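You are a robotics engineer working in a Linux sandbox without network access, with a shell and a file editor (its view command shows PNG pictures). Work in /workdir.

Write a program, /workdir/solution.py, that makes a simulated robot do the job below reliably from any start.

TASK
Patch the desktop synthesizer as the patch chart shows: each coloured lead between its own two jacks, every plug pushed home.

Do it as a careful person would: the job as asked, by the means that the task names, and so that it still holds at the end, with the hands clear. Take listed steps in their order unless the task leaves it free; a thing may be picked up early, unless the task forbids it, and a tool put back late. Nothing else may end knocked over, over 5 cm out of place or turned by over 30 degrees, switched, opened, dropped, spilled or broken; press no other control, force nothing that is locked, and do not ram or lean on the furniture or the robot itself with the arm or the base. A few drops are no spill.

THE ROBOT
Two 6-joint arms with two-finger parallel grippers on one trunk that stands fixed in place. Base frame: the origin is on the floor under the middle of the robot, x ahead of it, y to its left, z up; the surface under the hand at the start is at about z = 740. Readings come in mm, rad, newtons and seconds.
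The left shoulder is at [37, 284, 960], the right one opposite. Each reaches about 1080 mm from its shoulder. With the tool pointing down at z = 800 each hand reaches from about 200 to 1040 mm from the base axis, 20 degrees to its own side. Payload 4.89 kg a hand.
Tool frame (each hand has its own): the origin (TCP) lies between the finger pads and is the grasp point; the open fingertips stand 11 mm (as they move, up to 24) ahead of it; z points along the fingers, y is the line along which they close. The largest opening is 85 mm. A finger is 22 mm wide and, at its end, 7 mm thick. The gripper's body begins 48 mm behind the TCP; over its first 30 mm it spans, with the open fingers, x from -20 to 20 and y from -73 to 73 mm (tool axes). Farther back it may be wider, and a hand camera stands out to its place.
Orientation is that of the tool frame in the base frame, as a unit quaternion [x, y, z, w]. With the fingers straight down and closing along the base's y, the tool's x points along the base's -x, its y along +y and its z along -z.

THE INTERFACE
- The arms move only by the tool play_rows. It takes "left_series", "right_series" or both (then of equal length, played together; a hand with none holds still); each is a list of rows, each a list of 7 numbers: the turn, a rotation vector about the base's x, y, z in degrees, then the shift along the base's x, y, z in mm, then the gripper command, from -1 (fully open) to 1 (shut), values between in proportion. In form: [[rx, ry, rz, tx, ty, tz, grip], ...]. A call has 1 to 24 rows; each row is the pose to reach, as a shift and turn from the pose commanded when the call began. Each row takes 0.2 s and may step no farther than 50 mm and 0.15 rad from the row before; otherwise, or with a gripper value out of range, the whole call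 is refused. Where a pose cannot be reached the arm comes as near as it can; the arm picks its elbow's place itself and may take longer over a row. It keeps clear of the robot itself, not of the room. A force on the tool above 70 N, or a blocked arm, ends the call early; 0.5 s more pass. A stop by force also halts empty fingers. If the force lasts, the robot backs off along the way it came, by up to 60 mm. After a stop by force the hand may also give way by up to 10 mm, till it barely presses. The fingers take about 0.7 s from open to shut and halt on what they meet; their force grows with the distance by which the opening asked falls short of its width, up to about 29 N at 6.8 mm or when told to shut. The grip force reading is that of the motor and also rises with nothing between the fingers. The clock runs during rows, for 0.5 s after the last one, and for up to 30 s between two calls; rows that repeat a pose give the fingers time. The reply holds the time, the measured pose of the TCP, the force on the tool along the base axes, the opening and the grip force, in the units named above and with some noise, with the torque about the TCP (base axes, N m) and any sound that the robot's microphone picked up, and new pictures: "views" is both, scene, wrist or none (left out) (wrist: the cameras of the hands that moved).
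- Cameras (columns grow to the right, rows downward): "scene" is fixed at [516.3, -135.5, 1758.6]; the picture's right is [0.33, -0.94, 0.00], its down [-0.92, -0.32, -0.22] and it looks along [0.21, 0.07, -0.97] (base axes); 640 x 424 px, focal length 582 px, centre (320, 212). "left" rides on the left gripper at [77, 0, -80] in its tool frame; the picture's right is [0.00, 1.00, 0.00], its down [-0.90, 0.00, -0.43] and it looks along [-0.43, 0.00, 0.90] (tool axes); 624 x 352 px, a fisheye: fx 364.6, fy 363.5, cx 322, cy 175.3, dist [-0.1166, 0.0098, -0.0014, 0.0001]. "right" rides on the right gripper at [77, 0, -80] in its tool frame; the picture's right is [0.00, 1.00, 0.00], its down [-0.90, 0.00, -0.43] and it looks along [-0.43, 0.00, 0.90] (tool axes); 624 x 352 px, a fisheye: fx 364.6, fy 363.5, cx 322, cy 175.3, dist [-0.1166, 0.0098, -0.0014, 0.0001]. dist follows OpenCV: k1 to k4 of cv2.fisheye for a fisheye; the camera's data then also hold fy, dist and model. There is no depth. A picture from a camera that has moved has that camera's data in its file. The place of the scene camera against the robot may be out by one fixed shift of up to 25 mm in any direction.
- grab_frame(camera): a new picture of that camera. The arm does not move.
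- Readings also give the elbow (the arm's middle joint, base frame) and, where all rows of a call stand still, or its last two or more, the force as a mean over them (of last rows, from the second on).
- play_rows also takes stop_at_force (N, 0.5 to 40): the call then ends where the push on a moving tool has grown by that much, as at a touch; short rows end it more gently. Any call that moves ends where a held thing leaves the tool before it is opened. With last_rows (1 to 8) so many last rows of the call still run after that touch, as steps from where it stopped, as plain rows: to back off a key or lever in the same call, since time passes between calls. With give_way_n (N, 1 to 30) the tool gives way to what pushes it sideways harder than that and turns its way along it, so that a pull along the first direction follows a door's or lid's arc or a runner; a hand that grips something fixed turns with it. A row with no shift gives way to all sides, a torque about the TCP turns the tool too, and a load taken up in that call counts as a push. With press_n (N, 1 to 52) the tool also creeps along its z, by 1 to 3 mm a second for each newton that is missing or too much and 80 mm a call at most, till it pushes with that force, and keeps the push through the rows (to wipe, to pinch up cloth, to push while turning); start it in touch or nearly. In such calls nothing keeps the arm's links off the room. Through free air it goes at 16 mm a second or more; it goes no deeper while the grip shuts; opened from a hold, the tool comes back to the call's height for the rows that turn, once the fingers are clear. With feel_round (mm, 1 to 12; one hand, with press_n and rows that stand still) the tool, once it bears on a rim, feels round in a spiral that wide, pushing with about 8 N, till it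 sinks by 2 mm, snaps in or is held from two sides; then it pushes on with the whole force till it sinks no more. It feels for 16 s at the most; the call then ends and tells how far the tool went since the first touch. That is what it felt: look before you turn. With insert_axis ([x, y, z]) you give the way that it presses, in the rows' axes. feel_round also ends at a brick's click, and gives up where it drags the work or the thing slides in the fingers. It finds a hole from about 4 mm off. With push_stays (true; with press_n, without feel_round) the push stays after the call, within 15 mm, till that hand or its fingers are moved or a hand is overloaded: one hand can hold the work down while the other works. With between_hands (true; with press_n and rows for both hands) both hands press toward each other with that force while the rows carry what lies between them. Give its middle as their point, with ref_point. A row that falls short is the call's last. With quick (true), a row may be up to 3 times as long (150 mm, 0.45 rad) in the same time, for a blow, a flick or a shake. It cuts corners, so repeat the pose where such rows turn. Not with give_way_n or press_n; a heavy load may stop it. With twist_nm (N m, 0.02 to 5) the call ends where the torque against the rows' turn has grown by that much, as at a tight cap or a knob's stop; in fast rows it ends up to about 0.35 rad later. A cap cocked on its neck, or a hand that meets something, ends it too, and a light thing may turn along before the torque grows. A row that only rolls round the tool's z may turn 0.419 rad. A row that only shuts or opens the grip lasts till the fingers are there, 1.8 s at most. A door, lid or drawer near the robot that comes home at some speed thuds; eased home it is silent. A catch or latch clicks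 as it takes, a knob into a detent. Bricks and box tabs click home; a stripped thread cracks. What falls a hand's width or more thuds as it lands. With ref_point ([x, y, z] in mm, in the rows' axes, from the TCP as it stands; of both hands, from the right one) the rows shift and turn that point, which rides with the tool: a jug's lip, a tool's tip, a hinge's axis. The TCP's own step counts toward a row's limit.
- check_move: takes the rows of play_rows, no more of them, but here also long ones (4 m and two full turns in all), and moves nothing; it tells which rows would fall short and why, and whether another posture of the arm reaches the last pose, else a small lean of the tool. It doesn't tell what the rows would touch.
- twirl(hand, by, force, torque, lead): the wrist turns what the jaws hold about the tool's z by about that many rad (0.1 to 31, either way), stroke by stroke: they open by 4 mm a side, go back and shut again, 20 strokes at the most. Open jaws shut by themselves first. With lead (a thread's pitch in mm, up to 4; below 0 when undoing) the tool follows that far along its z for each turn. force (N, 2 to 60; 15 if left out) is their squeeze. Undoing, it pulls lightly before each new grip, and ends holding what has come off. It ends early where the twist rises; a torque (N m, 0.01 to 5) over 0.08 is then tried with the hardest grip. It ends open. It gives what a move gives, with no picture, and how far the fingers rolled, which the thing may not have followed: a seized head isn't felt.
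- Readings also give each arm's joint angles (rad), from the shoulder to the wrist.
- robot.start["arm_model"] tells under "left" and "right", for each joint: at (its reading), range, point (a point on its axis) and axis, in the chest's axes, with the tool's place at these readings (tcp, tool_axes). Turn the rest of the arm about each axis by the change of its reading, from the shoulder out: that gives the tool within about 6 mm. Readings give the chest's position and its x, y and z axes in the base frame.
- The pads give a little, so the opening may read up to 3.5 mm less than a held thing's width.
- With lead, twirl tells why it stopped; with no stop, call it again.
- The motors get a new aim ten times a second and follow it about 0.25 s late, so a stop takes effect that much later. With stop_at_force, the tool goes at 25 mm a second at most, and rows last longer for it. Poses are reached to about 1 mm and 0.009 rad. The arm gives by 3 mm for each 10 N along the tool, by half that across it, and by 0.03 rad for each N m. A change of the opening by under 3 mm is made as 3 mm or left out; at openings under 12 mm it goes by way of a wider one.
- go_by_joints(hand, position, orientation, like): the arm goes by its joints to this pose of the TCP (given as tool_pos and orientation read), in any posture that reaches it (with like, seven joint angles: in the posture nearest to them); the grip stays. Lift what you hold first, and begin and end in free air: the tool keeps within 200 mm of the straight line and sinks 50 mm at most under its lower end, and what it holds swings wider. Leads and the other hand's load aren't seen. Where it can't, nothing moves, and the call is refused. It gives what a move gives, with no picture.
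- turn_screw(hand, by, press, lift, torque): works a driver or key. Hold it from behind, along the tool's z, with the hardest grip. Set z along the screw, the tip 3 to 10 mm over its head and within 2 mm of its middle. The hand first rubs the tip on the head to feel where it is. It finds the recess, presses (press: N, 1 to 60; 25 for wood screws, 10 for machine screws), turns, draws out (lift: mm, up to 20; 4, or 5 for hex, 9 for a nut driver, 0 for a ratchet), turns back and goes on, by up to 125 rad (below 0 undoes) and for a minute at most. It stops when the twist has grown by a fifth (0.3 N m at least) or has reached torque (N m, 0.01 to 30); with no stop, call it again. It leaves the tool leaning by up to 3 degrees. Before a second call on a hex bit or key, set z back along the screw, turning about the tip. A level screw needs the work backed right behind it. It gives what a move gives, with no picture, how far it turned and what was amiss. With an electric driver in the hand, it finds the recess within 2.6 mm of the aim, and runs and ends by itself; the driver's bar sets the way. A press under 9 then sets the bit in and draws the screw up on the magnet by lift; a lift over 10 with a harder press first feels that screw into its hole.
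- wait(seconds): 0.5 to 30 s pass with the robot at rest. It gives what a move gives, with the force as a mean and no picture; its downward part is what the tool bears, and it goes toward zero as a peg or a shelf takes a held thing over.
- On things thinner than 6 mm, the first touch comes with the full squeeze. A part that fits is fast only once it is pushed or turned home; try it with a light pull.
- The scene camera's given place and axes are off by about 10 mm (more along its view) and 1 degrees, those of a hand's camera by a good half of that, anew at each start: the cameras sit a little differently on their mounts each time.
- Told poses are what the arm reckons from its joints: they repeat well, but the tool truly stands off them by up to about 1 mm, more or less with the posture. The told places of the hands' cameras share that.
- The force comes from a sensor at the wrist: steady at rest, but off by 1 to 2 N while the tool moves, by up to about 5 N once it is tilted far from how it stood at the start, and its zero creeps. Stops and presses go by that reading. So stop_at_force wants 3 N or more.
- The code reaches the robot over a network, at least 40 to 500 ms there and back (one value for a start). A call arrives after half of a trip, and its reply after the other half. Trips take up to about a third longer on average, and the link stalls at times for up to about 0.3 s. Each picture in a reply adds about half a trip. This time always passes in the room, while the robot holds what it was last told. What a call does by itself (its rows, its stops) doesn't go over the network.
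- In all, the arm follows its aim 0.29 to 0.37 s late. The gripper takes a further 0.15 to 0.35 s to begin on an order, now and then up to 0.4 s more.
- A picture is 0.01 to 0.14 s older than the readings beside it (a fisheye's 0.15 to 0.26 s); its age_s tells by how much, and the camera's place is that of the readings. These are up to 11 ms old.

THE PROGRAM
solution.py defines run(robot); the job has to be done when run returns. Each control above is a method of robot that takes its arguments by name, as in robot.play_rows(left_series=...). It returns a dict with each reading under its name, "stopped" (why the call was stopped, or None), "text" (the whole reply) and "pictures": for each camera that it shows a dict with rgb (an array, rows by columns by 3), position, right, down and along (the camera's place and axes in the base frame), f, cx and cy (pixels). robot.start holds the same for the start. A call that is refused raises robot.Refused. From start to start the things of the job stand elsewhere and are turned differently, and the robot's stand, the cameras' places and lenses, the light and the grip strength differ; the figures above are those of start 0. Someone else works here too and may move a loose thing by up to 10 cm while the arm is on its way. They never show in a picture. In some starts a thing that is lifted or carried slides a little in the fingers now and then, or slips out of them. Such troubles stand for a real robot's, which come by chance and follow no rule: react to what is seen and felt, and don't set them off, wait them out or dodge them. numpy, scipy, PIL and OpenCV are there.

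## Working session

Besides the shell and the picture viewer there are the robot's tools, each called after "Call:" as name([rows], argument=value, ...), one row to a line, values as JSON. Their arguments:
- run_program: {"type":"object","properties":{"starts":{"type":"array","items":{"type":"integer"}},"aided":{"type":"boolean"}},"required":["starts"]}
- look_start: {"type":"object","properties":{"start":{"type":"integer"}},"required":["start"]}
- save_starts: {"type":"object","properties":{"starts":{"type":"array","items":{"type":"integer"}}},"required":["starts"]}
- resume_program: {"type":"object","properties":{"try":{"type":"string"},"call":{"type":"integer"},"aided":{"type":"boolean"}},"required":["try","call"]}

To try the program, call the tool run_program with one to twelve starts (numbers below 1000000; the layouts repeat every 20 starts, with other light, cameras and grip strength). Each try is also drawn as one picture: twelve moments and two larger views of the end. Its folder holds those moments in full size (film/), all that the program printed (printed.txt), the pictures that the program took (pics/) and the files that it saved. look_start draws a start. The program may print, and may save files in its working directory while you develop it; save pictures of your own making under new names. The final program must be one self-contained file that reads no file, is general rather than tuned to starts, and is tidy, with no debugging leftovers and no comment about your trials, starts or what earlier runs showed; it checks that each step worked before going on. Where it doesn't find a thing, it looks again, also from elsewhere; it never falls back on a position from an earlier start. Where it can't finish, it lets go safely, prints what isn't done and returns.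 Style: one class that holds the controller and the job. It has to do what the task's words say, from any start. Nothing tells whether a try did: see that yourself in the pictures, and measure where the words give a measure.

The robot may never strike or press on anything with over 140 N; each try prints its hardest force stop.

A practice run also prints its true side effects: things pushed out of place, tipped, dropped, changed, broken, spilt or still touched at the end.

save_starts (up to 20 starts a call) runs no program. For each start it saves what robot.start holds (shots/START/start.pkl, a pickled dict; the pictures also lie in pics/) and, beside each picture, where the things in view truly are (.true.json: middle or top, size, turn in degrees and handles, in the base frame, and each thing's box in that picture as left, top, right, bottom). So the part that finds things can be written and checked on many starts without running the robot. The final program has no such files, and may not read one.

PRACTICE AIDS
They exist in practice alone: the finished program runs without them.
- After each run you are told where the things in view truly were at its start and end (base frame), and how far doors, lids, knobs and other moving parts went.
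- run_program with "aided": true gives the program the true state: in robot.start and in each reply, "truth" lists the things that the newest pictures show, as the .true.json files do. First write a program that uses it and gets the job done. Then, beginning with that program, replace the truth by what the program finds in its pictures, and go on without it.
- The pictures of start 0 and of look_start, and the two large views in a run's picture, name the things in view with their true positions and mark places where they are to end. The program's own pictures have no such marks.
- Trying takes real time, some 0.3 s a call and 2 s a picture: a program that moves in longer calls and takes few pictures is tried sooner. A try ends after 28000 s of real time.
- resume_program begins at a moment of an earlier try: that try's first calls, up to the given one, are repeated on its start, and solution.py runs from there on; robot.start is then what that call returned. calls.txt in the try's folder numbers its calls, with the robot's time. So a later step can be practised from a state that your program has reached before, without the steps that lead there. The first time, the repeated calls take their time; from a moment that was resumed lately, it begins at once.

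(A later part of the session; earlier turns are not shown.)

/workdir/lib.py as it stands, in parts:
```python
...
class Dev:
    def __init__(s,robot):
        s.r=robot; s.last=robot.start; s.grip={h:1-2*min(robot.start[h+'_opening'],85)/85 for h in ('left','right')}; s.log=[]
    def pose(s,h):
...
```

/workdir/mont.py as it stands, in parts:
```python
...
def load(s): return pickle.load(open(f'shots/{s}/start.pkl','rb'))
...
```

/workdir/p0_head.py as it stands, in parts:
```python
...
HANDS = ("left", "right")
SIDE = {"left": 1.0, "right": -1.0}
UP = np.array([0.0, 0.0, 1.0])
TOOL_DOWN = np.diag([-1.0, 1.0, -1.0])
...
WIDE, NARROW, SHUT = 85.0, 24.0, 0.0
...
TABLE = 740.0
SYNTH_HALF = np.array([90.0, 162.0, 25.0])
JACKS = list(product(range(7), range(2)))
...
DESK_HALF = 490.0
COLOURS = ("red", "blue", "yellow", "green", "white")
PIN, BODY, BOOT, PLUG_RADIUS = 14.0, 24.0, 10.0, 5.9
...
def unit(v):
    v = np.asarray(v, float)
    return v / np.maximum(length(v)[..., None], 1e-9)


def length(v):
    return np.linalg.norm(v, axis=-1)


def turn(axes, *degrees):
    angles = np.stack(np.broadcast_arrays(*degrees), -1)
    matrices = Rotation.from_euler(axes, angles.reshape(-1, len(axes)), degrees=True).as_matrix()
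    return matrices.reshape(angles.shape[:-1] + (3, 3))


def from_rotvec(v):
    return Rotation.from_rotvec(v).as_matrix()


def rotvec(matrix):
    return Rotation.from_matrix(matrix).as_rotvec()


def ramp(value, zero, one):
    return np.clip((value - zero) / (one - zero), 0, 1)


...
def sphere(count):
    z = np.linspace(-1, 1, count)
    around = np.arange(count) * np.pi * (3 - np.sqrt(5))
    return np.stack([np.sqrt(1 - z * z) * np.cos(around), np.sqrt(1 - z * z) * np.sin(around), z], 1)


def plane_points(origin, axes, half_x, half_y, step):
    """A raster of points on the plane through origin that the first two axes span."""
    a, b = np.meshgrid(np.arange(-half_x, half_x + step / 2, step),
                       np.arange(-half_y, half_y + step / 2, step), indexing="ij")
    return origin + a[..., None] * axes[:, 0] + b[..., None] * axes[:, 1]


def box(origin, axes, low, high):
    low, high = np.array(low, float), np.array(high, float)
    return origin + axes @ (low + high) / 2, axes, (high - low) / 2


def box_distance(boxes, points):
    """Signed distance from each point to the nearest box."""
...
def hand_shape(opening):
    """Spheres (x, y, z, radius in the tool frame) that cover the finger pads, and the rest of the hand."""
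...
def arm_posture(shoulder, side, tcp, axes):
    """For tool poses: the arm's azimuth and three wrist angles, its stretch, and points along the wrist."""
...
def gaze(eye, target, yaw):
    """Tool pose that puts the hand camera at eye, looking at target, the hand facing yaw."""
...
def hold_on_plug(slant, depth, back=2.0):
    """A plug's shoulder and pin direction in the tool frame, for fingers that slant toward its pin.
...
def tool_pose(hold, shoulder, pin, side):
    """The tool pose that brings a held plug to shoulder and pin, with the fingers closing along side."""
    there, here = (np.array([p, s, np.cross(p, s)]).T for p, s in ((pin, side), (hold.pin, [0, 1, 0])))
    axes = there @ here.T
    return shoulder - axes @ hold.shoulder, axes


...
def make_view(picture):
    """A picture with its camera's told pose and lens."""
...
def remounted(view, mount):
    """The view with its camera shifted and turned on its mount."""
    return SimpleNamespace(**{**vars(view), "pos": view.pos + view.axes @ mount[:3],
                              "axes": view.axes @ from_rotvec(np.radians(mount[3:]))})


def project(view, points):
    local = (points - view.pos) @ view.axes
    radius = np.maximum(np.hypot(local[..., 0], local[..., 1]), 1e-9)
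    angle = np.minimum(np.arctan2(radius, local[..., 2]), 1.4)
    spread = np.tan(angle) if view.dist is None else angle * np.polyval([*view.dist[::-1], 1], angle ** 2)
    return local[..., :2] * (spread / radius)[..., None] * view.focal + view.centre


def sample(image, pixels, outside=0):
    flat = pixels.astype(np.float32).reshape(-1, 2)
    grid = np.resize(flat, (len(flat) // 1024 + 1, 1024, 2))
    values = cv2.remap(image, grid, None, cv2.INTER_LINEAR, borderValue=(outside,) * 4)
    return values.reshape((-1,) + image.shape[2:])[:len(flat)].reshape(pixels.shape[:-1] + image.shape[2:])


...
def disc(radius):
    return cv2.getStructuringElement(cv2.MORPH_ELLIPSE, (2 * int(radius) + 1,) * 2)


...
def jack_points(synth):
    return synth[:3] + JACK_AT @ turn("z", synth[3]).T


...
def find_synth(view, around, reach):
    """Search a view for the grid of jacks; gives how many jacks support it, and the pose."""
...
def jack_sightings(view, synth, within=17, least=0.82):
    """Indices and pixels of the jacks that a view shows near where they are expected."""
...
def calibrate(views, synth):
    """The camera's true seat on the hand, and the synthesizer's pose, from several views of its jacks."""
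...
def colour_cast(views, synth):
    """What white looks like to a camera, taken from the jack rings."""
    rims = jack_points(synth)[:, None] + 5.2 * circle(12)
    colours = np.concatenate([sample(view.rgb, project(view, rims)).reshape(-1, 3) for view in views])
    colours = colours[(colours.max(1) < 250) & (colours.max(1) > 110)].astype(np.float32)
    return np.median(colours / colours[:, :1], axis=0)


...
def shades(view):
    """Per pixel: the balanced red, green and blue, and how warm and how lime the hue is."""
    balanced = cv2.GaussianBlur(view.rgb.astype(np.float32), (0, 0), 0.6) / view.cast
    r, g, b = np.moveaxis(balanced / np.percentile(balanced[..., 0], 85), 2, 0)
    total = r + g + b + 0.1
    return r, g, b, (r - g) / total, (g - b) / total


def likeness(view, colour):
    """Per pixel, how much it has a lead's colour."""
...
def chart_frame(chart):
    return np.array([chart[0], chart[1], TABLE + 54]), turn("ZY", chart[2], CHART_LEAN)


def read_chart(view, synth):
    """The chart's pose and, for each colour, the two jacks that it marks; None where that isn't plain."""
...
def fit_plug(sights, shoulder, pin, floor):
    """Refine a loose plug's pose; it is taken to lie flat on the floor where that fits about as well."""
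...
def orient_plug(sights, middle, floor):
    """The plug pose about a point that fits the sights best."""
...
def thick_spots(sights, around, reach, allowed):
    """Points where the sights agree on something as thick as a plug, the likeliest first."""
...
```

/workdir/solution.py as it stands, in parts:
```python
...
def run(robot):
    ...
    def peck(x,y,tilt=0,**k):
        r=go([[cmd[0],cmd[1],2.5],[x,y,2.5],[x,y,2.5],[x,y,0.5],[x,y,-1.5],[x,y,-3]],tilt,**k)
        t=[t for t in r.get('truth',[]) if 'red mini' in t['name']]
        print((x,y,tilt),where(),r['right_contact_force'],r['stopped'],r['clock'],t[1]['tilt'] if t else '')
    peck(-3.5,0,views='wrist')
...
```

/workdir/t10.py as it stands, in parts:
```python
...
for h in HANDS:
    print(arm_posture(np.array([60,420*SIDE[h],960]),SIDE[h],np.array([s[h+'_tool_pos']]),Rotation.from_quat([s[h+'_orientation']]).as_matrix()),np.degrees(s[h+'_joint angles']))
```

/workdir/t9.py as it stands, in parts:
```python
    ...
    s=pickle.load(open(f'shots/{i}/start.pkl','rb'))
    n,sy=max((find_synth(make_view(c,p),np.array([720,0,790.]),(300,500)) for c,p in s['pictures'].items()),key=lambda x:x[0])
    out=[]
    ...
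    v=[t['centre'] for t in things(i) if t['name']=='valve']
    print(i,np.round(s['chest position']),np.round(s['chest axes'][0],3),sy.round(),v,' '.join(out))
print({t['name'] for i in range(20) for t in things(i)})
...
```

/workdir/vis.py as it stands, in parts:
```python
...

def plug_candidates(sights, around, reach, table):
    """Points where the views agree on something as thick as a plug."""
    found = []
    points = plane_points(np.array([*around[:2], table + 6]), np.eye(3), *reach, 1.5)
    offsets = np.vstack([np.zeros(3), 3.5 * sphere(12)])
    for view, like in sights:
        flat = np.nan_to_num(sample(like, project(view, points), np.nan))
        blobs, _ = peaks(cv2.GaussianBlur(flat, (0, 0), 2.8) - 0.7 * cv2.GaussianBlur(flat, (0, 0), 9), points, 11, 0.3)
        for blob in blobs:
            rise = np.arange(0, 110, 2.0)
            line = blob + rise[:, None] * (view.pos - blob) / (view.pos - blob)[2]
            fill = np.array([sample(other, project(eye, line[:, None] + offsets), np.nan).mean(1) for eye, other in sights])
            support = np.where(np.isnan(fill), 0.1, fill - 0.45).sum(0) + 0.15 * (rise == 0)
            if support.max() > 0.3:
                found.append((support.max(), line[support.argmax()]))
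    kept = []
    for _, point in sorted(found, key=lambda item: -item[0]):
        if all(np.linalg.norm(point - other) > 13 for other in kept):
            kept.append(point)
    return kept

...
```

```bash
cd /workdir; cat > p1_job.py <<'E'


class Patcher:
    """Drives the two arms and does the job. A step that fails raises RuntimeError and is tried afresh."""

    def __init__(self, robot):
        self.robot = robot
        self.readings = dict(robot.start)
        chest, chest_axes = np.array(robot.start["chest position"]), np.array(robot.start["chest axes"]).T
        self.shoulder = {hand: chest + chest_axes @ [60, 420 * SIDE[hand], 0] for hand in HANDS}
        self.aim = {hand: self.pose(hand) for hand in HANDS}
        self.opening = dict.fromkeys(HANDS, WIDE)
        self.hold = dict.fromkeys(HANDS)
        self.mount = dict.fromkeys(HANDS, np.zeros(6))
        self.cast = dict.fromkeys(HANDS, np.ones(3, np.float32))
        self.synth = self.chart = None
        self.patch = {}
        self.plugged = set()
        self.last_seen = {}

    def note(self, *words):
        pass

    # Readings and plain moves

    def pose(self, hand):
        return (np.array(self.readings[hand + "_tool_pos"], float),
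                Rotation.from_quat(self.readings[hand + "_orientation"]).as_matrix())

    def force(self, hand):
        return np.array(self.readings.get(hand + "_mean force", self.readings[hand + "_contact_force"]), float)

    def play(self, hand, poses, rest=0, picture=False):
        """Run the hand through poses, one a row, and rest for some rows at the last."""
        poses = list(poses) + list(poses[-1:]) * rest
        heard = ""
        while poses:
            part, poses = poses[:24], poses[24:]
            tcp, axes = self.aim[hand]
            grip = 1 - 2 * self.opening[hand] / WIDE
            rows = [np.concatenate([np.degrees(rotvec(a @ axes.T)), p - tcp, [grip]]).tolist() for p, a in part]
            options = {"views": "wrist"} if picture and not poses else {}
            reply = self.robot.play_rows(**{hand + "_series": rows}, **options)
            self.readings = dict(reply)
            self.aim[hand] = part[-1]
            heard += reply["text"]
            if reply["stopped"] or length(self.pose(hand)[0] - part[-1][0]) > 20:
                self.aim[hand] = self.pose(hand)
                raise RuntimeError(f"the {hand} hand was held up ({reply['stopped']})")
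        return heard

    def glide(self, hand, goal, step=20, **options):
        """Move straight to a pose."""
        tcp, axes = self.aim[hand]
        spin = rotvec(goal[1] @ axes.T)
        count = int(max(1, np.ceil(length(goal[0] - tcp) / step), np.ceil(length(spin) / 0.12)))
        shares = np.arange(1, count + 1) / count
        return self.play(hand, [(tcp + (goal[0] - tcp) * k, from_rotvec(spin * k) @ axes) for k in shares], **options)

    def shift(self, hand, by, step=20, **options):
        return self.glide(hand, (self.aim[hand][0] + by, self.aim[hand][1]), step, **options)

    def set_fingers(self, hand, opening):
        self.opening[hand] = opening
        self.play(hand, [self.aim[hand]], rest=3)

    # What stands in the way

    def room(self):
        """Boxes round everything that the hands must keep off."""
        panel, axes = self.synth[:3], turn("z", self.synth[3])
        chart = np.array([self.synth[0] + 110, self.synth[1], 0]) if self.chart is None else self.chart
        foot, leaning = chart_frame(chart)
        upright, spare = turn("z", chart[2]), 70 * (self.chart is None)
        return [box(TABLE * UP, np.eye(3), [0, -2000, -500], [2000, 2000, 0]),
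                box(panel, axes, SYNTH_HALF * [-1, -1, -2], SYNTH_HALF * [1, 1, 0]),
                box(panel, axes, [44, -140, 0], [66, 140, 15]),
                box(foot, upright, [-10, -225 - spare, -54], [200, 225 + spare, 0]),
                box(foot, leaning, [0, -212 - spare, 0], [120, 212 + spare, 303]),
                box(foot, upright, [190, -2000, -54], [400, 2000, 1500]),
                box(foot, upright, [-600, DESK_HALF, -54], [200, 2000, 60]),
                box(foot, upright, [-600, -2000, -54], [200, -DESK_HALF, 60]),
                box(foot, upright, [-70, DESK_HALF + 60, 0], [200, 2000, 300])]

    def standing_plugs(self, height=BODY + BOOT):
        mouths = jack_points(self.synth)
        return [box(mouths[jack], np.eye(3), [-5, -5, 0], [5, 5, height]) for jack in self.plugged]

    def margins(self, hand, poses, opening, boxes, hold=None):
        """For each pose: room left to the joints' limits, to the finger pads, and to the rest of hand and wrist."""
        tcp, axes = (np.array(part) for part in zip(*poses))
        angles, stretch, links = arm_posture(self.shoulder[hand], SIDE[hand], tcp, axes)
        joints = np.min([812 - stretch, stretch - 300, 168 - abs(angles[:, 3]), 66 - abs(angles[:, 2]),
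                         85 - abs(angles[:, 1])], axis=0)
        pads, rest = hand_shape(opening)
        if hold is not None:
            pads = np.vstack([pads, [[*hold.shoulder + s * hold.pin, r] for s, r in ((PIN, 0), (0, 5), (-BODY, 5))]])
        pads, rest = ((box_distance(boxes, tcp[:, None] + part[:, :3] @ axes.transpose(0, 2, 1)) - part[:, 3]).min(1)
                      for part in (pads, rest))
        return joints, pads, np.minimum(rest, box_distance(boxes, links).min(1) - 56)

    def route(self, hand, goal, over, back):
        """Closely spaced poses to a goal, by way of a detour over and back toward the shoulder."""
        tcp, axes = (np.array(part) for part in zip(self.aim[hand], goal))
        angles = arm_posture(self.shoulder[hand], SIDE[hand], tcp, axes)[0]
        t = np.linspace(0, 1, 81)
        along = ramp(t, 0.1, 0.9) if over else t
        places = tcp[0] + along[:, None] * (tcp[1] - tcp[0])
        places += (back * np.sin(np.pi * along))[:, None] * unit((self.shoulder[hand] - places) * [1, 1, 0])
        if over:
            top = tcp[:, 2].max() + over
            places[:, 2] = np.interp(t, [0, 0.25, 0.75, 1], [tcp[0, 2], top, top, tcp[1, 2]])
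        between = angles[0] + along[:, None] * (angles[1] - angles[0])
        return list(zip(places, turn("z", between[:, 0]) @ turn("YXZ", *between[:, 1:].T) @ TOOL_DOWN))

    def travel(self, hand, goal, step=45, **options):
        """Go to a pose through free air, by the smallest detour that keeps clear."""
        boxes = self.room() + self.standing_plugs(110)
        opening = max(self.opening[hand], self.readings[hand + "_opening"])
        best = (-np.inf, None)
        for over, back in sorted(product((0, 1, 50, 110, 190), (0, 70, 150)), key=sum):
            path = self.route(hand, goal, over, back)
            spare = np.array(self.margins(hand, path[::2], opening, boxes, self.hold[hand]))
            wanted = np.minimum(np.minimum(spare[:, 0], spare[:, -1]) - 1, [0, 25, 25])
            lack = min((spare.min(1) - wanted).min(), 0)
            if lack > best[0] + 2 or lack == 0:
                best = (lack, path)
            if lack == 0:
                break
        path = best[1]
        joints, pads, rest = self.margins(hand, path[4:-4:2], opening, self.room(), self.hold[hand])
        if joints.min() < -4 or min(pads.min(), rest.min()) < 0:
            raise RuntimeError(f"the {hand} hand has no free way")
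        tcp, axes = (np.array(part) for part in zip(*path))
        cost = np.cumsum(np.maximum(length(np.diff(tcp, axis=0)) / step,
                                    length(rotvec(axes[1:] @ axes[:-1].transpose(0, 2, 1))) / 0.135))
        marks = np.interp(np.linspace(0, cost[-1], int(cost[-1]) + 2)[1:], np.append(0, cost), np.arange(len(path)))
        rows = []
        for mark in marks:
            i = min(int(mark), len(path) - 2)
            spin = rotvec(axes[i + 1] @ axes[i].T)
            rows.append((tcp[i] + (mark - i) * (tcp[i + 1] - tcp[i]), from_rotvec((mark - i) * spin) @ axes[i]))
        self.play(hand, rows, **options)

    def park(self, hand):
        place = self.shoulder[hand] * [0, 1, 0] + [450, 50 * SIDE[hand], TABLE + 330]
        if length(self.aim[hand][0] - place) > 5:
            self.travel(hand, (place, TOOL_DOWN))

    def take_over(self, hand):
        """Get the other hand out of this one's way."""
        self.park(HANDS[1 - HANDS.index(hand)])

    # Looking

    def view(self, hand, distance):
        """The hand camera's newest picture, with the place of its own fingers in it."""
        told = make_view(self.readings["pictures"][hand])
        view = remounted(told, self.mount[hand])
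        view.told, view.cast, view.scale = told, self.cast[hand], view.focal[0] / distance
        tcp, axes = self.pose(hand)
        half = self.readings[hand + "_opening"] / 2
        tip = hand_shape(2 * half)[0][0, 2]
        view.fingers = np.zeros(view.rgb.shape[:2], np.uint8)
        for side in (-1, 1):
            finger = [(x, side * (half + y), tip - z) for x in (-12, 12) for y, z in ((0, -1), (8, -1), (14, 8), (0, 40), (16, 40))]
            link = [(x, side * (half + y), z) for x in (-18, 18) for y, z in ((3, -16), (25, -16), (-half, -45), (45, -55))]
            for part in (finger, link):
                outline = project(view, tcp + np.array(part) @ axes.T).astype(np.int32)
                cv2.fillConvexPoly(view.fingers, cv2.convexHull(outline), 1)
        return view

    def look(self, hand, target, distance, direction, yaw=0):
        """Take a picture of a target from as near to a direction and distance as the arm and the room allow."""
        self.take_over(hand)
        self.opening[hand] = WIDE
        direction = unit(direction)
        ways = np.vstack([direction, sphere(160)])
        ways = ways[(ways @ direction > 0.7) & (ways[:, 2] > 0.25)]
        choices = list(product(ways, (1, 1.2, 1.5), (0, -35, 35, -70, 70)))
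        eyes = np.array([target + way * distance * far for way, far, _ in choices])
        poses = [gaze(eye, target, yaw + swing) for eye, (_, _, swing) in zip(eyes, choices)]
        joints, pads, rest = self.margins(hand, poses, WIDE, self.room() + self.standing_plugs(90))
        lines = target + np.linspace(0.08, 1, 24)[:, None] * (eyes - target)[:, None]
        blocked = box_distance(self.room()[1:], lines).min(1) < 7
        cost = np.array([np.degrees(np.arccos(min(way @ direction, 1))) + 50 * (far - 1) + 0.12 * abs(swing)
                         for way, far, swing in choices]) + 40 * blocked
        cost[(joints < 5) | (np.minimum(pads, rest) < 18)] = np.inf
        if not np.isfinite(cost.min()):
            raise RuntimeError(f"the {hand} hand can't look at {target.round()}")
        self.travel(hand, poses[cost.argmin()], rest=2, picture=True)
        return self.view(hand, length(eyes[cost.argmin()] - target))

    def sight(self, view, colour):
        like = likeness(view, colour)
        if colour == "white":
            glare = cv2.morphologyEx((like > 0.3).astype(np.uint8), cv2.MORPH_OPEN, disc(11 * view.scale))
            like[cv2.dilate(glare, disc(4 * view.scale)) > 0] = np.nan
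        like[view.fingers > 0] = np.nan
        return view, like

    def jack_field(self):
        return jack_points(self.synth).mean(0)

    def locate_synth(self):
        """Find the synthesizer in the first pictures, or else from other places."""
        around = np.array([720.0, 0.0, TABLE + 2 * SYNTH_HALF[2]])
        pictures = list(self.robot.start["pictures"].values())
        for hand, x in product(HANDS, (520, 640)):
            support, synth = max((find_synth(make_view(p), around, (300, 500)) for p in pictures), key=lambda s: s[0])
            if support >= 8:
                return synth
            self.glide(hand, (np.array([x, 200 * SIDE[hand], TABLE + 380]), TOOL_DOWN), 45, rest=2, picture=True)
            pictures = [self.readings["pictures"][hand]]
        raise RuntimeError("the synthesizer wasn't found")

    def look_at_synth(self, hand):
        """Look down on the jacks, and follow the synthesizer if it isn't where it was thought to be."""
        for distance in (250, 340, 420):
            view = self.look(hand, self.jack_field(), distance, [-0.25, 0, 1], self.synth[3])
            if self.chart is not None and len(jack_sightings(view, self.synth, 2.5)[0]) >= 12 - len(self.plugged):
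                return view
            support, synth = find_synth(view, self.synth[:3], (200, 300))
            if support >= 13 - len(self.plugged):
                self.synth = synth
                return view
        raise RuntimeError("the jacks aren't to be seen")

    def calibrate_camera(self, hand):
        for distance in (200, 230, 260):
            views = [self.look_at_synth(hand)]
            side, axes = SIDE[hand], turn("z", self.synth[3])
            for direction, yaw in (([-0.4, 0.5 * side, 0.8], -55 * side), ([-0.85, -0.1 * side, 0.5], 0),
                                   ([-0.3, -0.5 * side, 0.8], 10 * side)):
                views.append(self.look(hand, self.jack_field(), distance, axes @ direction, self.synth[3] + yaw))
            mount, synth, good = calibrate([view.told for view in views], self.synth)
            self.note("calibrated", hand, mount, synth, good)
            if good:
                self.mount[hand], self.synth = mount, synth
                self.cast[hand] = colour_cast([remounted(view.told, mount) for view in views], synth)
                return
        raise RuntimeError(f"the {hand} camera couldn't be calibrated")

    def study_chart(self, hand):
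        for height, sideways in ((150, 0), (190, 0.25), (110, -0.25)):
            target = self.synth[:3] + [230, 0, height]
            found = read_chart(self.look(hand, target, 340, [-0.95, sideways, 0.3]), self.synth)
            if found:
                self.chart, self.patch = found
                self.note("chart", *found)
                return

    def floor_under(self, point):
        inside = abs((point - self.synth[:3]) @ turn("z", self.synth[3]))[:2] < SYNTH_HALF[:2]
        return self.synth[2] if inside.all() else TABLE

    def loose_plugs(self, views, colour, around, reach):
        """The plugs of a colour that the views show outside the jacks, the plainest first."""
        sights = [self.sight(view, colour) for view in views]
        boxes = self.room() + self.standing_plugs(60)
        spots = thick_spots(sights, around, reach, lambda points: box_distance(boxes, points) > 3.5)
        plugs = []
        for plug in sorted((orient_plug(sights, spot, self.floor_under(spot)) for spot in spots[:6]), key=lambda p: -p.score):
            self.note("  candidate", colour, plug)
            if plug.score > 0.6 and all(length(plug.middle - other.middle) > 11 for other in plugs):
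                plugs.append(plug)
        return plugs[:2 - len(self.plugged & set(self.patch[colour]))]

    def overview(self, hand, target):
        side = SIDE[hand]
        return [self.look(hand, target, 330, direction) for direction in
                ([-0.55, -0.1 * side, 0.8], [-0.1, -0.3 * side, 1], [-0.3, 0.45 * side, 0.85])]

    def beside_synth(self, hand):
        return np.array([self.synth[0] - 60, self.synth[1] + 280 * SIDE[hand], TABLE])

    def nearer_hand(self, point):
        return "left" if point[1] > self.synth[1] else "right"

    def search(self, colour):
        """Look for a lead's loose plugs: where they were seen last, then all over the desk."""
        places = [self.beside_synth(hand) for hand in HANDS] + [self.jack_field() - [60, 0, 0]]
        known = self.last_seen.get(colour)
        if known is not None:
            places = [known] + sorted(places, key=lambda place: length(place - known))
        for place in places:
            plugs = self.loose_plugs(self.overview(self.nearer_hand(place), place), colour, place, (230, 260))
            if plugs:
                self.last_seen[colour] = np.mean([plug.middle for plug in plugs], axis=0)
                return plugs
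        raise RuntimeError(f"no loose {colour} plug is to be seen")

    def examine(self, hand, colour, plug):
        """Look closely at a plug from two sides; gives its pose and the views."""
        above = unit(UP - 0.99 * plug.pin * plug.pin[2] + [-0.3, 0, 0])
        across = unit(np.cross(plug.pin, above))
        views = [self.look(hand, plug.middle, 190, above + 0.8 * side * across + 0.3 * UP) for side in (-1, 1)]
        sights = [self.sight(view, colour) for view in views]
        closer = fit_plug(sights, plug.shoulder, plug.pin, self.floor_under(plug.middle))
        if closer.score < 0.7:
            near = self.loose_plugs(views, colour, plug.middle, (130, 130))
            if not near:
                raise RuntimeError(f"the {colour} plug isn't where it was seen")
            closer = min(near, key=lambda other: length(other.middle - plug.middle))
        self.note("examined", colour, closer)
        return closer, views

    # Taking a plug

    def grasp_pose(self, grasp, plug):
        side = unit(grasp.side - plug.pin * (grasp.side @ plug.pin))
        return tool_pose(grasp.hold, plug.shoulder, plug.pin, side)

    def plan_grasp(self, hand, plug, slants, back=2.0):
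        """The best of the grasps with these slants that the arm and the room allow, or None."""
        level = unit(np.cross(UP, -plug.pin) + [0, 1e-6, 0])
        rolls = (0,) if abs(plug.pin[2]) < 0.05 else np.arange(-180, 180, 12)
        grasps = [SimpleNamespace(slant=slant, depth=depth, hold=hold_on_plug(slant, depth, back), roll=roll,
                                  side=from_rotvec(np.radians(roll) * plug.pin) @ level)
                  for slant, depth, roll in product(slants, (8, 6.5, 5, 4), rolls)]
        poses = [self.grasp_pose(grasp, plug) for grasp in grasps]
        boxes = self.room() + self.standing_plugs()
        joints, pads, rest = self.margins(hand, poses, NARROW, boxes)
        ways = [unit(UP - axes[:, 2]) for _, axes in poses]
        before = self.margins(hand, [(tcp + 40 * way, axes) for (tcp, axes), way in zip(poses, ways)], NARROW, boxes)
        joints, rest = np.minimum(joints, before[0]), np.minimum(rest, before[2])
        cost = np.array([0.1 * abs(grasp.slant - slants[0]) + 3 * max(5 - grasp.depth, 0) - 0.3 * grasp.depth
                         + 6 * abs(grasp.side[2]) + 2 * axes[2, 2] for grasp, (_, axes) in zip(grasps, poses)])
        cost -= 0.3 * np.minimum(rest, 12) + 0.05 * np.minimum(joints, 30)
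        cost[(joints < 0) | (pads < 0.4) | (rest < 0) | (before[1] < 10)] = np.inf
        best = cost.argmin()
        if np.isfinite(cost[best]):
            grasps[best].cost, grasps[best].way, grasps[best].hand = cost[best], ways[best], hand
            return grasps[best]
        return None

    def take(self, grasp, colour, plug, views):
        """Grasp a plug after a last look from right above it, and lift it a little."""
        hand = grasp.hand
        self.note("grasp", grasp)
        self.opening[hand] = NARROW
        tcp, axes = self.grasp_pose(grasp, plug)
        self.travel(hand, (tcp + 40 * grasp.way, axes), rest=2, picture=True)
        sights = [self.sight(view, colour) for view in views + [self.view(hand, 170)]]
        final = fit_plug(sights, plug.shoulder, plug.pin, self.floor_under(plug.middle))
        self.note("last look", colour, final)
        if 0 < final.scores[-1] < 0.45 or length(final.middle - plug.middle) > 6:
            raise RuntimeError(f"the {colour} plug has moved")
        tcp, axes = self.grasp_pose(grasp, final)
        tcp = tcp + max(0.9 - self.margins(hand, [(tcp, axes)], SHUT, self.room())[1][0], 0) * UP
        self.glide(hand, (tcp + 12 * grasp.way, axes), 15, rest=1)
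        unloaded = self.force(hand)
        self.glide(hand, (tcp, axes), 6, rest=2)
        self.note("down", self.pose(hand)[0] - tcp, self.force(hand) - unloaded)
        if length(self.force(hand) - unloaded) > 10:
            raise RuntimeError(f"the fingers met something beside the {colour} plug")
        self.set_fingers(hand, SHUT)
        tcp, axes = self.pose(hand)
        pin = unit(final.pin @ axes * [1, 0, 1])
        self.hold[hand] = SimpleNamespace(shoulder=(final.middle - tcp) @ axes * [1, 0, 1] + BODY / 2 * pin, pin=pin)
        self.note("closed", self.readings[hand + "_opening"], self.hold[hand], grasp.hold)
        self.shift(hand, 30 * grasp.way, 10, rest=1, picture=True)
        self.check_grip(hand, colour)

    def check_grip(self, hand, colour):
        if abs(self.readings[hand + "_opening"] - 2 * PLUG_RADIUS) > 1.8:
            raise RuntimeError(f"the {colour} plug isn't in the fingers as it should be")

    def let_go(self, hand):
        """Open the fingers a little and draw the hand back."""
        self.aim[hand] = self.aim[hand]
        self.set_fingers(hand, NARROW)
        self.hold[hand] = None
        self.shift(hand, -45 * self.aim[hand][1][:, 2], 15)

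    def put_aside(self, grasp, colour, plug, views):
        """Move a plug that can't be taken for plugging to the nearest place where it can."""
        hand = grasp.hand
        heading = np.degrees(np.arctan2(plug.pin[1], plug.pin[0])) % 360
        choices = sorted(product(np.arange(-160, 41, 20), np.arange(-120, 121, 20), (140, 160, 180, 200, 220)),
                         key=lambda c: np.hypot(c[0], c[1]) + abs(c[2] - heading))
        for x, y, angle in choices:
            middle, pin = np.array([plug.middle[0] + x, plug.middle[1] + y, TABLE + PLUG_RADIUS]), turn("z", angle)[:, 0]
            if self.floor_under(middle) > TABLE or not self.is_bare(views, middle, pin):
                continue
            goal = SimpleNamespace(middle=middle, pin=pin, shoulder=middle + BODY / 2 * pin)
            pose = tool_pose(hold_on_plug(45, 5), goal.shoulder, pin, np.cross(UP, -pin))
            joints, _, rest = self.margins(hand, [pose], NARROW, self.room() + self.standing_plugs())
            if joints[0] > 20 and rest[0] > 10:
                break
        else:
            raise RuntimeError(f"there is no free place for the {colour} plug")
        self.note("put aside", x, y, angle)
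        self.take(grasp, colour, plug, views)
        tcp, axes = tool_pose(self.hold[hand], goal.shoulder, pin, np.cross(UP, -pin))
        tcp = tcp + max(1.5 - self.margins(hand, [(tcp, axes)], SHUT, self.room())[1][0], 0.5) * UP
        self.travel(hand, (tcp + 30 * UP, axes), 25)
        self.glide(hand, (tcp, axes), 10)
        self.let_go(hand)
        return goal

    def is_bare(self, views, middle, pin):
        """Whether the views show only the wooden desk round the place of a lying plug."""
        points = plane_points(middle - PLUG_RADIUS * UP, np.array([pin, np.cross(UP, pin), UP]).T, 32, 22, 2)
        bare = np.zeros(points.shape[:2], bool)
        for view in views:
            if not hasattr(view, "wood"):
                r, _, _, warm, lime = shades(view)
                view.wood = ((r > 0.4) & (warm > 0.03) & (warm < 0.25) & (lime > 0.04) & (view.fingers == 0)
                             & (likeness(view, "yellow") < 0.5)).astype(np.float32)
            bare |= sample(view.wood, project(view, points)) > 0.5
        return bare.mean() > 0.99

    # Plugging in

    def plan_insertion(self, hand, jack, hold):
        """The best yaw of the hand for pushing a held plug into a jack, or None."""
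        yaws = self.synth[3] + np.arange(-100, 101, 10)
        mouth = jack_points(self.synth)[jack]
        home, above = ([tool_pose(hold, mouth + height * UP, -UP, turn("z", yaw)[:, 1]) for yaw in yaws] for height in (0, 45))
        joints, _, rest = self.margins(hand, home, NARROW, self.room() + self.standing_plugs())
        joints = np.minimum(joints, self.margins(hand, above, NARROW, self.room())[0])
        cables = self.margins(hand, home, NARROW, self.standing_plugs(80))[2]
        cost = 0.1 * abs(yaws - self.synth[3]) - 0.4 * np.minimum(cables, 10) - 0.1 * np.minimum(joints, 25)
        cost[(joints < 0) | (rest < -1)] = np.inf
        return yaws[cost.argmin()] if np.isfinite(cost.min()) else None

    def register(self, view, jack):
        """Where a jack is, by the rings that a close view shows."""
        index, pixels = jack_sightings(view, self.synth, 6, 0.75)
        mouths = jack_points(self.synth)
        near = length(mouths[index] - mouths[jack]) < 100
        index, pixels = index[near], pixels[near]
        if len(index) == 0:
            return None

        def misfit(x):
            return np.concatenate([(project(view, mouths[index] + x) - pixels).ravel(), x * [0.2, 0.2, 0.5]])

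        fit = least_squares(misfit, np.zeros(3), loss="soft_l1", f_scale=0.5)
        self.note("registered", index, fit.x, fit.fun)
        return mouths[jack] + fit.x

    def insert(self, hand, colour, jack):
        hold = self.hold[hand]
        yaw = self.plan_insertion(hand, jack, hold)
        if yaw is None:
            raise RuntimeError(f"the {hand} hand can't bring the {colour} plug to its jack")
        ahead, side = turn("z", yaw).T[:2]
        mouth = jack_points(self.synth)[jack]

        def pose(offset, depth):
            return tool_pose(hold, mouth + offset + (PIN - depth) * UP, -UP, side)

        def press(offset, depth, step=4):
            heard = self.glide(hand, pose(offset, depth), step, rest=2)
            tcp, axes = self.pose(hand)
            tip = tcp + axes @ (hold.shoulder + PIN * hold.pin) - mouth
            force = self.force(hand) - unloaded
            self.note("  press", offset @ turn("z", yaw), depth, "tip", tip @ turn("z", yaw), "force", force @ turn("z", yaw), "snap" in heard)
            return -tip[2], force, "snap" in heard

        self.note("insert", colour, JACKS[jack], "yaw", yaw)
        self.travel(hand, pose(0, -30), 30, rest=2, picture=True)
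        self.check_grip(hand, colour)
        seen = self.register(self.view(hand, 150), jack)
        if seen is not None:
            mouth = seen
        self.glide(hand, pose(0, -4), 10, rest=2, picture=True)
        unloaded = self.force(hand)
        lag = (pose(0, -4)[0] - self.pose(hand)[0]) * [1, 1, 0]
        for x, y in ((0, 0), (2, 0), (-2, 0), (0, 1.5), (0, -1.5), (4, 0), (-4, 0), (2, 1.5), (2, -1.5), (-2, 1.5), (-2, -1.5)):
            offset = lag + x * ahead + y * side
            if x or y:
                self.glide(hand, pose(offset, -3), 4)
            depth, force, _ = press(offset, 3.5)
            if depth > 1.0 or force[2] < 2.5:
                for goal in (8, 8, 8):
                    depth, force, _ = press(offset, goal)
                    if force[2] < 4.5:
                        break
                    offset = offset + np.clip(force * [1, 1, 0] / 2.5, -1.5, 1.5)
                if depth > 3:
                    for goal in (PIN + 7, PIN + 10):
                        depth, force, snapped = press(offset, goal)
                        if snapped:
                            self.glide(hand, pose(offset, depth + 1), 4, rest=1, picture=True)
                            self.plugged.add(jack)
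                            self.let_go(hand)
                            return
                        offset = offset + np.clip(force * [1, 1, 0] / 2.5, -1.5, 1.5)
            self.glide(hand, pose(offset, -3), 6)
        self.glide(hand, pose(0, -30), 10)
        raise RuntimeError(f"the {colour} plug didn't go into its jack")

    def recover(self):
        """After a failed step: lay down what a hand still holds, and get clear."""
        for hand in HANDS:
            if self.hold[hand] is not None and self.readings[hand + "_opening"] > 3:
                pin = np.array([-1.0, 0, 0])
                place = self.beside_synth(hand) + (PLUG_RADIUS + 6) * UP
                tcp, axes = tool_pose(self.hold[hand], place, pin, np.cross(UP, -pin))
                self.travel(hand, (tcp + 30 * UP, axes), 25)
                self.glide(hand, (tcp, axes), 10)
                self.let_go(hand)
            self.hold[hand] = None
            if self.pose(hand)[0][2] < self.synth[2] + 60:
                self.shift(hand, 50 * UP, 15)

    def plug_one(self, colour):
        """Take one of a lead's loose plugs and push it home."""
        plugs = self.search(colour)
        hand = self.nearer_hand(plugs[0].middle)
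        free = [jack for jack in self.patch[colour] if jack not in self.plugged]
        jack = min(free, key=lambda j: (JACKS[j][1], length(jack_points(self.synth)[j] - plugs[0].middle)))
        slants = [s for s in (50, 45, 55, 60, 39) if self.plan_insertion(hand, jack, hold_on_plug(s, 5)) is not None]
        if not slants:
            raise RuntimeError(f"the {hand} hand can't reach the {colour} jack")

        def ease(plug):
            grasp = self.plan_grasp(hand, plug, slants)
            return (0, grasp.cost) if grasp else (1, -box_distance(self.room()[1:], plug.middle))

        plug = min(plugs, key=ease)
        for _ in range(3):
            plug, views = self.examine(hand, colour, plug)
            grasp = self.plan_grasp(hand, plug, slants)
            if grasp:
                self.take(grasp, colour, plug, views)
                self.insert(hand, colour, jack)
                self.last_seen[colour] = (self.last_seen[colour] + self.beside_synth(hand) - [0, 80 * SIDE[hand], 0]) / 2
                return
            grasp = self.plan_grasp(hand, plug, (10, 0, 20, -10, 30, -20))
            if not grasp:
                break
            plug = self.put_aside(grasp, colour, plug, views)
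        raise RuntimeError(f"the {colour} plug can't be grasped")

    def survey(self):
        self.synth = self.locate_synth()
        for hand in HANDS:
            self.calibrate_camera(hand)
            if self.chart is None:
                self.study_chart(hand)
        if self.chart is None:
            raise RuntimeError("the chart couldn't be read")

    def work(self):
        self.survey()
        for colour in COLOURS:
            self.last_seen[colour] = self.beside_synth("right" if colour in ("red", "yellow") else "left")
        for colour in ("red", "yellow", "blue", "green", "white"):
            for _ in range(5):
                if set(self.patch[colour]) <= self.plugged:
                    break
                try:
                    self.plug_one(colour)
                except RuntimeError as trouble:
                    print(f"{colour}: {trouble}")
                    self.recover()
        for hand in HANDS:
            self.park(hand)
        print("plugged", sorted(self.plugged))


def run(robot):
    Patcher(robot).work()
E
cat > p2_dev.py <<'E'


# ---- development hooks ----
import pickle, time, traceback, os
np.set_printoptions(precision=2, suppress=True, linewidth=200)
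def fmt(w):
    if isinstance(w, SimpleNamespace):
        if hasattr(w,'score'): return 'mid %s head %.0f el %.1f sc %.2f %s'%(w.middle.round(1),np.degrees(np.arctan2(w.pin[1],w.pin[0]))%360,np.degrees(np.arcsin(w.pin[2])),w.score,w.scores)+(' free z %.1f el %.1f sc %.2f'%(w.free.middle[2],np.degrees(np.arcsin(w.free.pin[2])),w.free.score) if hasattr(w,'free') else '')
        if hasattr(w,'slant'): return '%s slant %s depth %s roll %s cost %.1f'%(w.hand,w.slant,w.depth,w.roll,w.cost)
        if hasattr(w,'shoulder'): return 'hold %s %.1f'%(w.shoulder.round(1),np.degrees(np.arctan2(w.pin[2],w.pin[0])))
    if isinstance(w,(float,np.floating)): return '%.2f'%w
    return str(w)
class Spy:
    def __init__(s,r): s.r=r; s.start=r.start; s.Refused=r.Refused; s.n=0; s.truth={}; s.clock=0
    def __getattr__(s,name):
        def call(**k):
            rep=getattr(s.r,name)(**k); s.n+=1; s.clock=rep.get('clock',s.clock)
            if rep.get('truth') is not None: s.truth=rep['truth']
            return rep
        return call
class Dev(Patcher):
    def __init__(s,robot):
        super().__init__(Spy(robot)); s.f=open('notes.txt','w'); s.nv=0; os.makedirs('views',exist_ok=True)
    def note(s,*words):
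        t='[%d|%.0f|v%d] '%(s.robot.n,s.robot.clock,s.nv)+' '.join(map(fmt,words))
        p=[w for w in words if isinstance(w,SimpleNamespace) and hasattr(w,'score')]
        T=[x for x in s.robot.truth if 'plug' in x['name']]
        if p and T:
            c=p[0].shoulder-10*p[0].pin; x=min(T,key=lambda x:length(x['centre']-c)); e=c-x['centre']
            t+=' || %s along %.1f side %.1f z %.1f tilt %s'%(x['name'][:3],e@p[0].pin,np.cross(p[0].pin,e)[2],e[2],x['tilt'])
        s.f.write(t+'\n'); s.f.flush()
    def view(s,hand,distance):
        v=super().view(hand,distance); s.nv+=1
        d=SimpleNamespace(**{k:x for k,x in vars(v).items() if k!='told'}); d.hand=hand; d.tool=s.pose(hand); d.truth=s.robot.truth; d.hold=s.hold[hand]; d.synth=s.synth; d.call=s.robot.n; d.opening=s.readings[hand+'_opening']; d.plugged=set(s.plugged); d.chart=s.chart
        pickle.dump(d,open('views/%03d.pkl'%s.nv,'wb')); return v
    def play(s,hand,poses,rest=0,picture=False):
        try: r=super().play(hand,poses,rest,picture)
        except RuntimeError as e: s.note('PLAY',e); raise
        if picture and s.hold[hand] is not None:
            s.view(hand,150)
            T=[x for x in s.robot.truth if 'plug' in x['name']]; tcp,ax=s.pose(hand); h=s.hold[hand]
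            if T:
                c=tcp+ax@(h.shoulder-10*h.pin); x=min(T,key=lambda x:length(x['centre']-c))
                s.note('    held truth',x['name'][:3],'true-est',np.array(x['centre'])-c,'tilt',x['tilt'],'yaw',x['yaw'],'est tilt %.1f'%np.degrees(np.arccos(abs((ax@h.pin)[2]))),'open',s.readings[hand+'_opening'])
        return r
    def plug_one(s,colour):
        pickle.dump({k:getattr(s,k) for k in ('mount','cast','synth','chart','patch','plugged','last_seen')},open('state_%d.pkl'%s.robot.n,'wb'))
        s.note('==== plug_one',colour)
        try: return super().plug_one(colour)
        except RuntimeError as e: s.note('TROUBLE',e); raise
def run(robot):
    d=Dev(robot); t=time.time()
    try: d.work()
    except Exception: d.note(traceback.format_exc()); print(traceback.format_exc()[-600:])
    print('clock',d.robot.clock,'real',round(time.time()-t))
E
cat > mk.sh <<'E'
cat p0_head.py p1_job.py > job.py; cat job.py p2_dev.py > solution.py; python3 -c "import solution"
E
sh mk.sh; python3 - <<'E'
import pickle
s=pickle.load(open('/workdir/shots/0/start.pkl','rb')); print([k for k in s]); print(s['text'])
E
```

```text
['stopped', 'text', 'clock', 'left_tool_pos', 'left_orientation', 'left_contact_force', 'left_ft_torque', 'left_opening', 'left_grip_force', 'left_joint angles', 'left_elbow', 'right_tool_pos', 'right_orientation', 'right_contact_force', 'right_ft_torque', 'right_opening', 'right_grip_force', 'right_joint angles', 'right_elbow', 'chest position', 'chest axes', 'pictures', 'arm_model']
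clock: 0.0
left_tool_pos: [521.7, 206.2, 1082.0]
left_orientation: [0.0, 1.0, 0.0, 0.0]
left_contact_force: [0.0, 0.0, 0.0]
left_ft_torque: [0.0, 0.0, 0.0]
left_opening: 85.1
left_grip_force: 0.1
left_joint angles: [0.168, 0.009, 0.0, 1.717, 1.728, 1.571, 0.168]
left_elbow: [62.1, 413.1, 1384.9]
right_tool_pos: [645.5, -302.7, 1103.2]
right_orientation: [0.0, 1.0, 0.0, 0.001]
right_contact_force: [0.0, 0.0, 0.0]
right_ft_torque: [0.0, 0.0, 0.0]
right_opening: 85.1
right_grip_force: 0.1
right_joint angles: [-0.03, 0.215, 0.0, 1.433, 1.649, 1.571, -0.03]
right_elbow: [151.0, -416.1, 1375.0]
chest position: [-0.0, -0.1, 960.0]
chest axes: [[1.0, 0.0004, 0.0], [-0.0004, 1.0, 0.0], [0.0, 0.0, 1.0]]
```

Call:
run_program(starts=[0,2,15,7], aided=true)

```text
start 0: the program ran to its end; ended at 866 s after 402 calls; force stops 0; side effects: none; picture: runs/011_start0/film.png
truly, at the start (base frame, mm): red synth lead middle [783.0, -330.0, 742.0]; red mini plug middle [665.0, -354.0, 746.0], turned 111.0 degrees; red mini plug middle [680.0, -391.0, 746.0], turned 111.0 degrees; blue synth lead middle [722.0, 114.0, 742.0]; blue mini plug middle [607.0, 131.0, 746.0], turned 82.0 degrees; blue mini plug middle [602.0, 91.0, 746.0], turned 82.0 degrees; yellow synth lead middle [836.0, -480.0, 742.0]; yellow mini plug middle [725.0, -435.0, 746.0], turned 77.0 degrees; yellow mini plug middle [716.0, -474.0, 746.0], turned 77.0 degrees; green synth lead middle [800.0, 68.0, 742.0]; green mini plug middle [681.0, 86.0, 746.0], turned 91.0 degrees; green mini plug middle [682.0, 46.0, 746.0], turned 91.0 degrees; white synth lead middle [726.0, 255.0, 742.0]; white mini plug middle [607.0, 248.0, 746.0], turned 103.0 degrees; white mini plug middle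 [616.0, 209.0, 746.0], turned 103.0 degrees; valve middle [611.0, 370.0, 791.0], turned -90.0 degrees
truly, at the end (base frame, mm): red synth lead middle [796.0, -203.0, 795.0]; red mini plug middle [764.0, -331.0, 747.0], turned -64.0 degrees; red mini plug middle [718.0, -73.0, 800.0], turned 40.0 degrees; blue synth lead middle [761.0, -63.0, 837.0]; blue mini plug middle [667.0, -34.0, 800.0], turned 84.0 degrees; blue mini plug middle [723.0, -157.0, 800.0], turned 96.0 degrees; yellow synth lead middle [732.0, -170.0, 825.0]; yellow mini plug middle [670.0, -76.0, 800.0], turned -46.0 degrees; yellow mini plug middle [725.0, -199.0, 800.0], turned 94.0 degrees; green synth lead middle [759.0, -175.0, 834.0]; green mini plug middle [728.0, -241.0, 800.0], turned 93.0 degrees; green mini plug middle [678.0, -202.0, 800.0], turned -7.0 degrees; white synth lead middle [746.0, -188.0, 854.0]; white mini plug middle [680.0, -244.0, 800.0], turned 84.0 degrees; white mini plug middle [675.0, -160.0, 800.0], turned 137.0 degrees; valve middle [611.0, 370.0, 791.0], turned -90.0 degrees
red: the red plug didn't go into its jack
red: the red plug can't be grasped
red: the red plug can't be grasped
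red: the red plug can't be grasped
white: the white plug has moved
white: the white plug didn't go into its jack
plugged [1, 2, 3, 6, 7, 8, 9, 10, 11]
clock 865.5 real 1219

start 2: the program ran to its end; ended at 801 s after 312 calls; force stops 0; side effects: none; picture: runs/011_start2/film.png
truly, at the start (base frame, mm): red synth lead middle [775.0, -248.0, 742.0]; red mini plug middle [678.0, -178.0, 746.0], turned 64.0 degrees; red mini plug middle [661.0, -214.0, 746.0], turned 64.0 degrees; blue synth lead middle [639.0, 293.0, 744.0]; blue mini plug middle [553.0, 372.0, 746.0], turned 53.0 degrees; blue mini plug middle [529.0, 340.0, 746.0], turned 53.0 degrees; yellow synth lead middle [671.0, -166.0, 744.0]; yellow mini plug middle [553.0, -161.0, 746.0], turned 96.0 degrees; yellow mini plug middle [557.0, -201.0, 746.0], turned 96.0 degrees; green synth lead middle [748.0, 356.0, 742.0]; green mini plug middle [629.0, 357.0, 746.0], turned 99.0 degrees; green mini plug middle [635.0, 317.0, 746.0], turned 99.0 degrees; white synth lead middle [673.0, 434.0, 742.0]; white mini plug middle [556.0, 455.0, 746.0], turned 90.0 degrees; white mini plug middle [555.0, 415.0, 746.0], turned 90.0 degrees; valve middle [581.0, 570.0, 791.0], turned -90.0 degrees
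truly, at the end (base frame, mm): red synth lead middle [678.0, 16.0, 805.0]; red mini plug middle [794.0, -118.0, 749.0], turned -157.0 degrees; red mini plug middle [604.0, 138.0, 800.0], turned 100.0 degrees; blue synth lead middle [650.0, 142.0, 833.0]; blue mini plug middle [550.0, 171.0, 800.0], turned 107.0 degrees; blue mini plug middle [618.0, 55.0, 800.0], turned 101.0 degrees; yellow synth lead middle [633.0, 36.0, 820.0]; yellow mini plug middle [557.0, 130.0, 800.0], turned 37.0 degrees; yellow mini plug middle [625.0, 13.0, 800.0], turned 106.0 degrees; green synth lead middle [655.0, 42.0, 846.0]; green mini plug middle [632.0, -28.0, 800.0], turned 101.0 degrees; green mini plug middle [577.0, 6.0, 800.0], turned -10.0 degrees; white synth lead middle [615.0, 361.0, 754.0]; white mini plug middle [499.0, 395.0, 746.0], turned 73.0 degrees; white mini plug middle [562.0, 380.0, 748.0], turned 125.0 degrees; valve middle [511.0, 570.0, 791.0], turned -90.0 degrees
red: the red plug can't be grasped
red: the red plug can't be grasped
red: the red plug can't be grasped
red: the red plug can't be grasped
green: the left hand has no free way
white: the white plug has moved
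white: the white plug has moved
white: the white plug didn't go into its jack
white: the white plug has moved
white: there is no free place for the white plug
plugged [1, 2, 3, 6, 8, 9, 10]
clock 800.8 real 1026

start 15: the program ran to its end; ended at 407 s after 211 calls; force stops 0; side effects: none; picture: runs/011_start15/film.png
truly, at the start (base frame, mm): red synth lead middle [679.0, -211.0, 742.0]; red mini plug middle [564.0, -242.0, 746.0], turned 115.0 degrees; red mini plug middle [580.0, -278.0, 746.0], turned 115.0 degrees; blue synth lead middle [666.0, 90.0, 742.0]; blue mini plug middle [549.0, 115.0, 746.0], turned 87.0 degrees; blue mini plug middle [547.0, 75.0, 746.0], turned 87.0 degrees; yellow synth lead middle [692.0, -371.0, 742.0]; yellow mini plug middle [572.0, -365.0, 746.0], turned 97.0 degrees; yellow mini plug middle [577.0, -404.0, 746.0], turned 97.0 degrees; green synth lead middle [836.0, 90.0, 742.0]; green mini plug middle [719.0, 97.0, 746.0], turned 90.0 degrees; green mini plug middle [719.0, 57.0, 746.0], turned 90.0 degrees; white synth lead middle [836.0, 227.0, 742.0]; white mini plug middle [719.0, 254.0, 746.0], turned 87.0 degrees; white mini plug middle [717.0, 214.0, 746.0], turned 87.0 degrees; desktop synthesizer middle [737.0, -147.0, 772.0], turned -93.0 degrees
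truly, at the end (base frame, mm): red synth lead middle [563.0, 40.0, 739.0]; red mini plug middle [655.0, 120.0, 746.0], turned -75.0 degrees; red mini plug middle [470.0, -40.0, 619.0], turned 59.0 degrees; blue synth lead middle [666.0, 89.0, 742.0]; blue mini plug middle [549.0, 115.0, 746.0], turned 87.0 degrees; blue mini plug middle [547.0, 75.0, 746.0], turned 86.0 degrees; yellow synth lead middle [686.0, -313.0, 768.0]; yellow mini plug middle [570.0, -355.0, 746.0], turned -77.0 degrees; yellow mini plug middle [587.0, -255.0, 754.0], turned -24.0 degrees; green synth lead middle [836.0, 90.0, 742.0]; green mini plug middle [719.0, 97.0, 746.0], turned 90.0 degrees; green mini plug middle [719.0, 57.0, 746.0], turned 90.0 degrees; white synth lead middle [836.0, 227.0, 742.0]; white mini plug middle [719.0, 254.0, 746.0], turned 87.0 degrees; white mini plug middle [717.0, 214.0, 746.0], turned 87.0 degrees; valve middle [631.0, 370.0, 791.0], turned -90.0 degrees
red: the red plug didn't go into its jack
red: the red plug didn't go into its jack
red: the red plug isn't where it was seen
red: the red plug isn't in the fingers as it should be
^^^^^^^^^^^^^^^^^^^^^^^^^^
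  File "solution.py", line 496, in glide
    return self.play(hand, [(tcp + (goal[0] - tcp) * k, from_rotvec(spin * k) @ axes) for k in shares], **options)
           ~~~~~~~~~^^^^^^^^^^^^^^^^^^^^^^^^^^^^^^^^^^^^^^^^^^^^^^^^^^^^^^^^^^^^^^^^^^^^^^^^^^^^^^^^^^^^^^^^^^^^^^
  File "solution.py", line 1042, in play
    try: r=super().play(hand,poses,rest,picture)
           ~~~~~~~~~~~~^^^^^^^^^^^^^^^^^^^^^^^^^
  File "solution.py", line 487, in play
    raise RuntimeError(f"the {hand} hand was held up ({reply['stopped']})")
RuntimeError: the left hand was held up (None)

clock 406.7 real 646

start 7: the program ran to its end; ended at 679 s after 246 calls; force stops 0; side effects: none; picture: runs/011_start7/film.png
truly, at the start (base frame, mm): red synth lead middle [845.0, -355.0, 742.0]; red mini plug middle [732.0, -314.0, 746.0], turned 80.0 degrees; red mini plug middle [725.0, -354.0, 746.0], turned 80.0 degrees; blue synth lead middle [786.0, 171.0, 742.0]; blue mini plug middle [681.0, 230.0, 746.0], turned 70.0 degrees; blue mini plug middle [668.0, 192.0, 746.0], turned 70.0 degrees; yellow synth lead middle [736.0, -419.0, 742.0]; yellow mini plug middle [635.0, -355.0, 746.0], turned 67.0 degrees; yellow mini plug middle [619.0, -391.0, 746.0], turned 67.0 degrees; green synth lead middle [718.0, 42.0, 742.0]; green mini plug middle [629.0, 122.0, 746.0], turned 58.0 degrees; green mini plug middle [607.0, 88.0, 746.0], turned 58.0 degrees; white synth lead middle [767.0, 274.0, 742.0]; white mini plug middle [652.0, 307.0, 746.0], turned 84.0 degrees; white mini plug middle [647.0, 267.0, 746.0], turned 84.0 degrees; valve middle [611.0, 420.0, 791.0], turned -90.0 degrees
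truly, at the end (base frame, mm): red synth lead middle [825.0, -140.0, 816.0]; red mini plug middle [844.0, -303.0, 746.0], turned -19.0 degrees; red mini plug middle [774.0, -3.0, 800.0], turned 84.0 degrees; blue synth lead middle [817.0, -9.0, 849.0]; blue mini plug middle [765.0, -87.0, 800.0], turned 88.0 degrees; blue mini plug middle [731.0, 44.0, 800.0], turned -88.0 degrees; yellow synth lead middle [805.0, -51.0, 851.0]; yellow mini plug middle [761.0, -128.0, 800.0], turned 83.0 degrees; yellow mini plug middle [727.0, 2.0, 800.0], turned 127.0 degrees; green synth lead middle [725.0, -26.0, 772.0]; green mini plug middle [827.0, -20.0, 796.0], turned -166.0 degrees; white synth lead middle [782.0, -130.0, 852.0]; white mini plug middle [709.0, -165.0, 800.0], turned 70.0 degrees; white mini plug middle [718.0, -81.0, 800.0], turned 81.0 degrees; valve middle [611.0, 420.0, 791.0], turned -90.0 degrees; valve middle [681.0, 420.0, 791.0], turned -90.0 degrees
red: the red plug can't be grasped
red: the red plug can't be grasped
red: the red plug can't be grasped
red: the red plug can't be grasped
green: the left hand was held up (stopped in row 15 (left hand): the held thing left the tool; the commanded pose is now the measured one)
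green: the left hand was held up (stopped in row 16 (left hand): the held thing left the tool; the commanded pose is now the measured one)
green: the green plug can't be grasped
green: the green plug can't be grasped
green: the green plug can't be grasped
white: the white plug has moved
plugged [1, 2, 3, 6, 7, 8, 11]
clock 678.5 real 787
```

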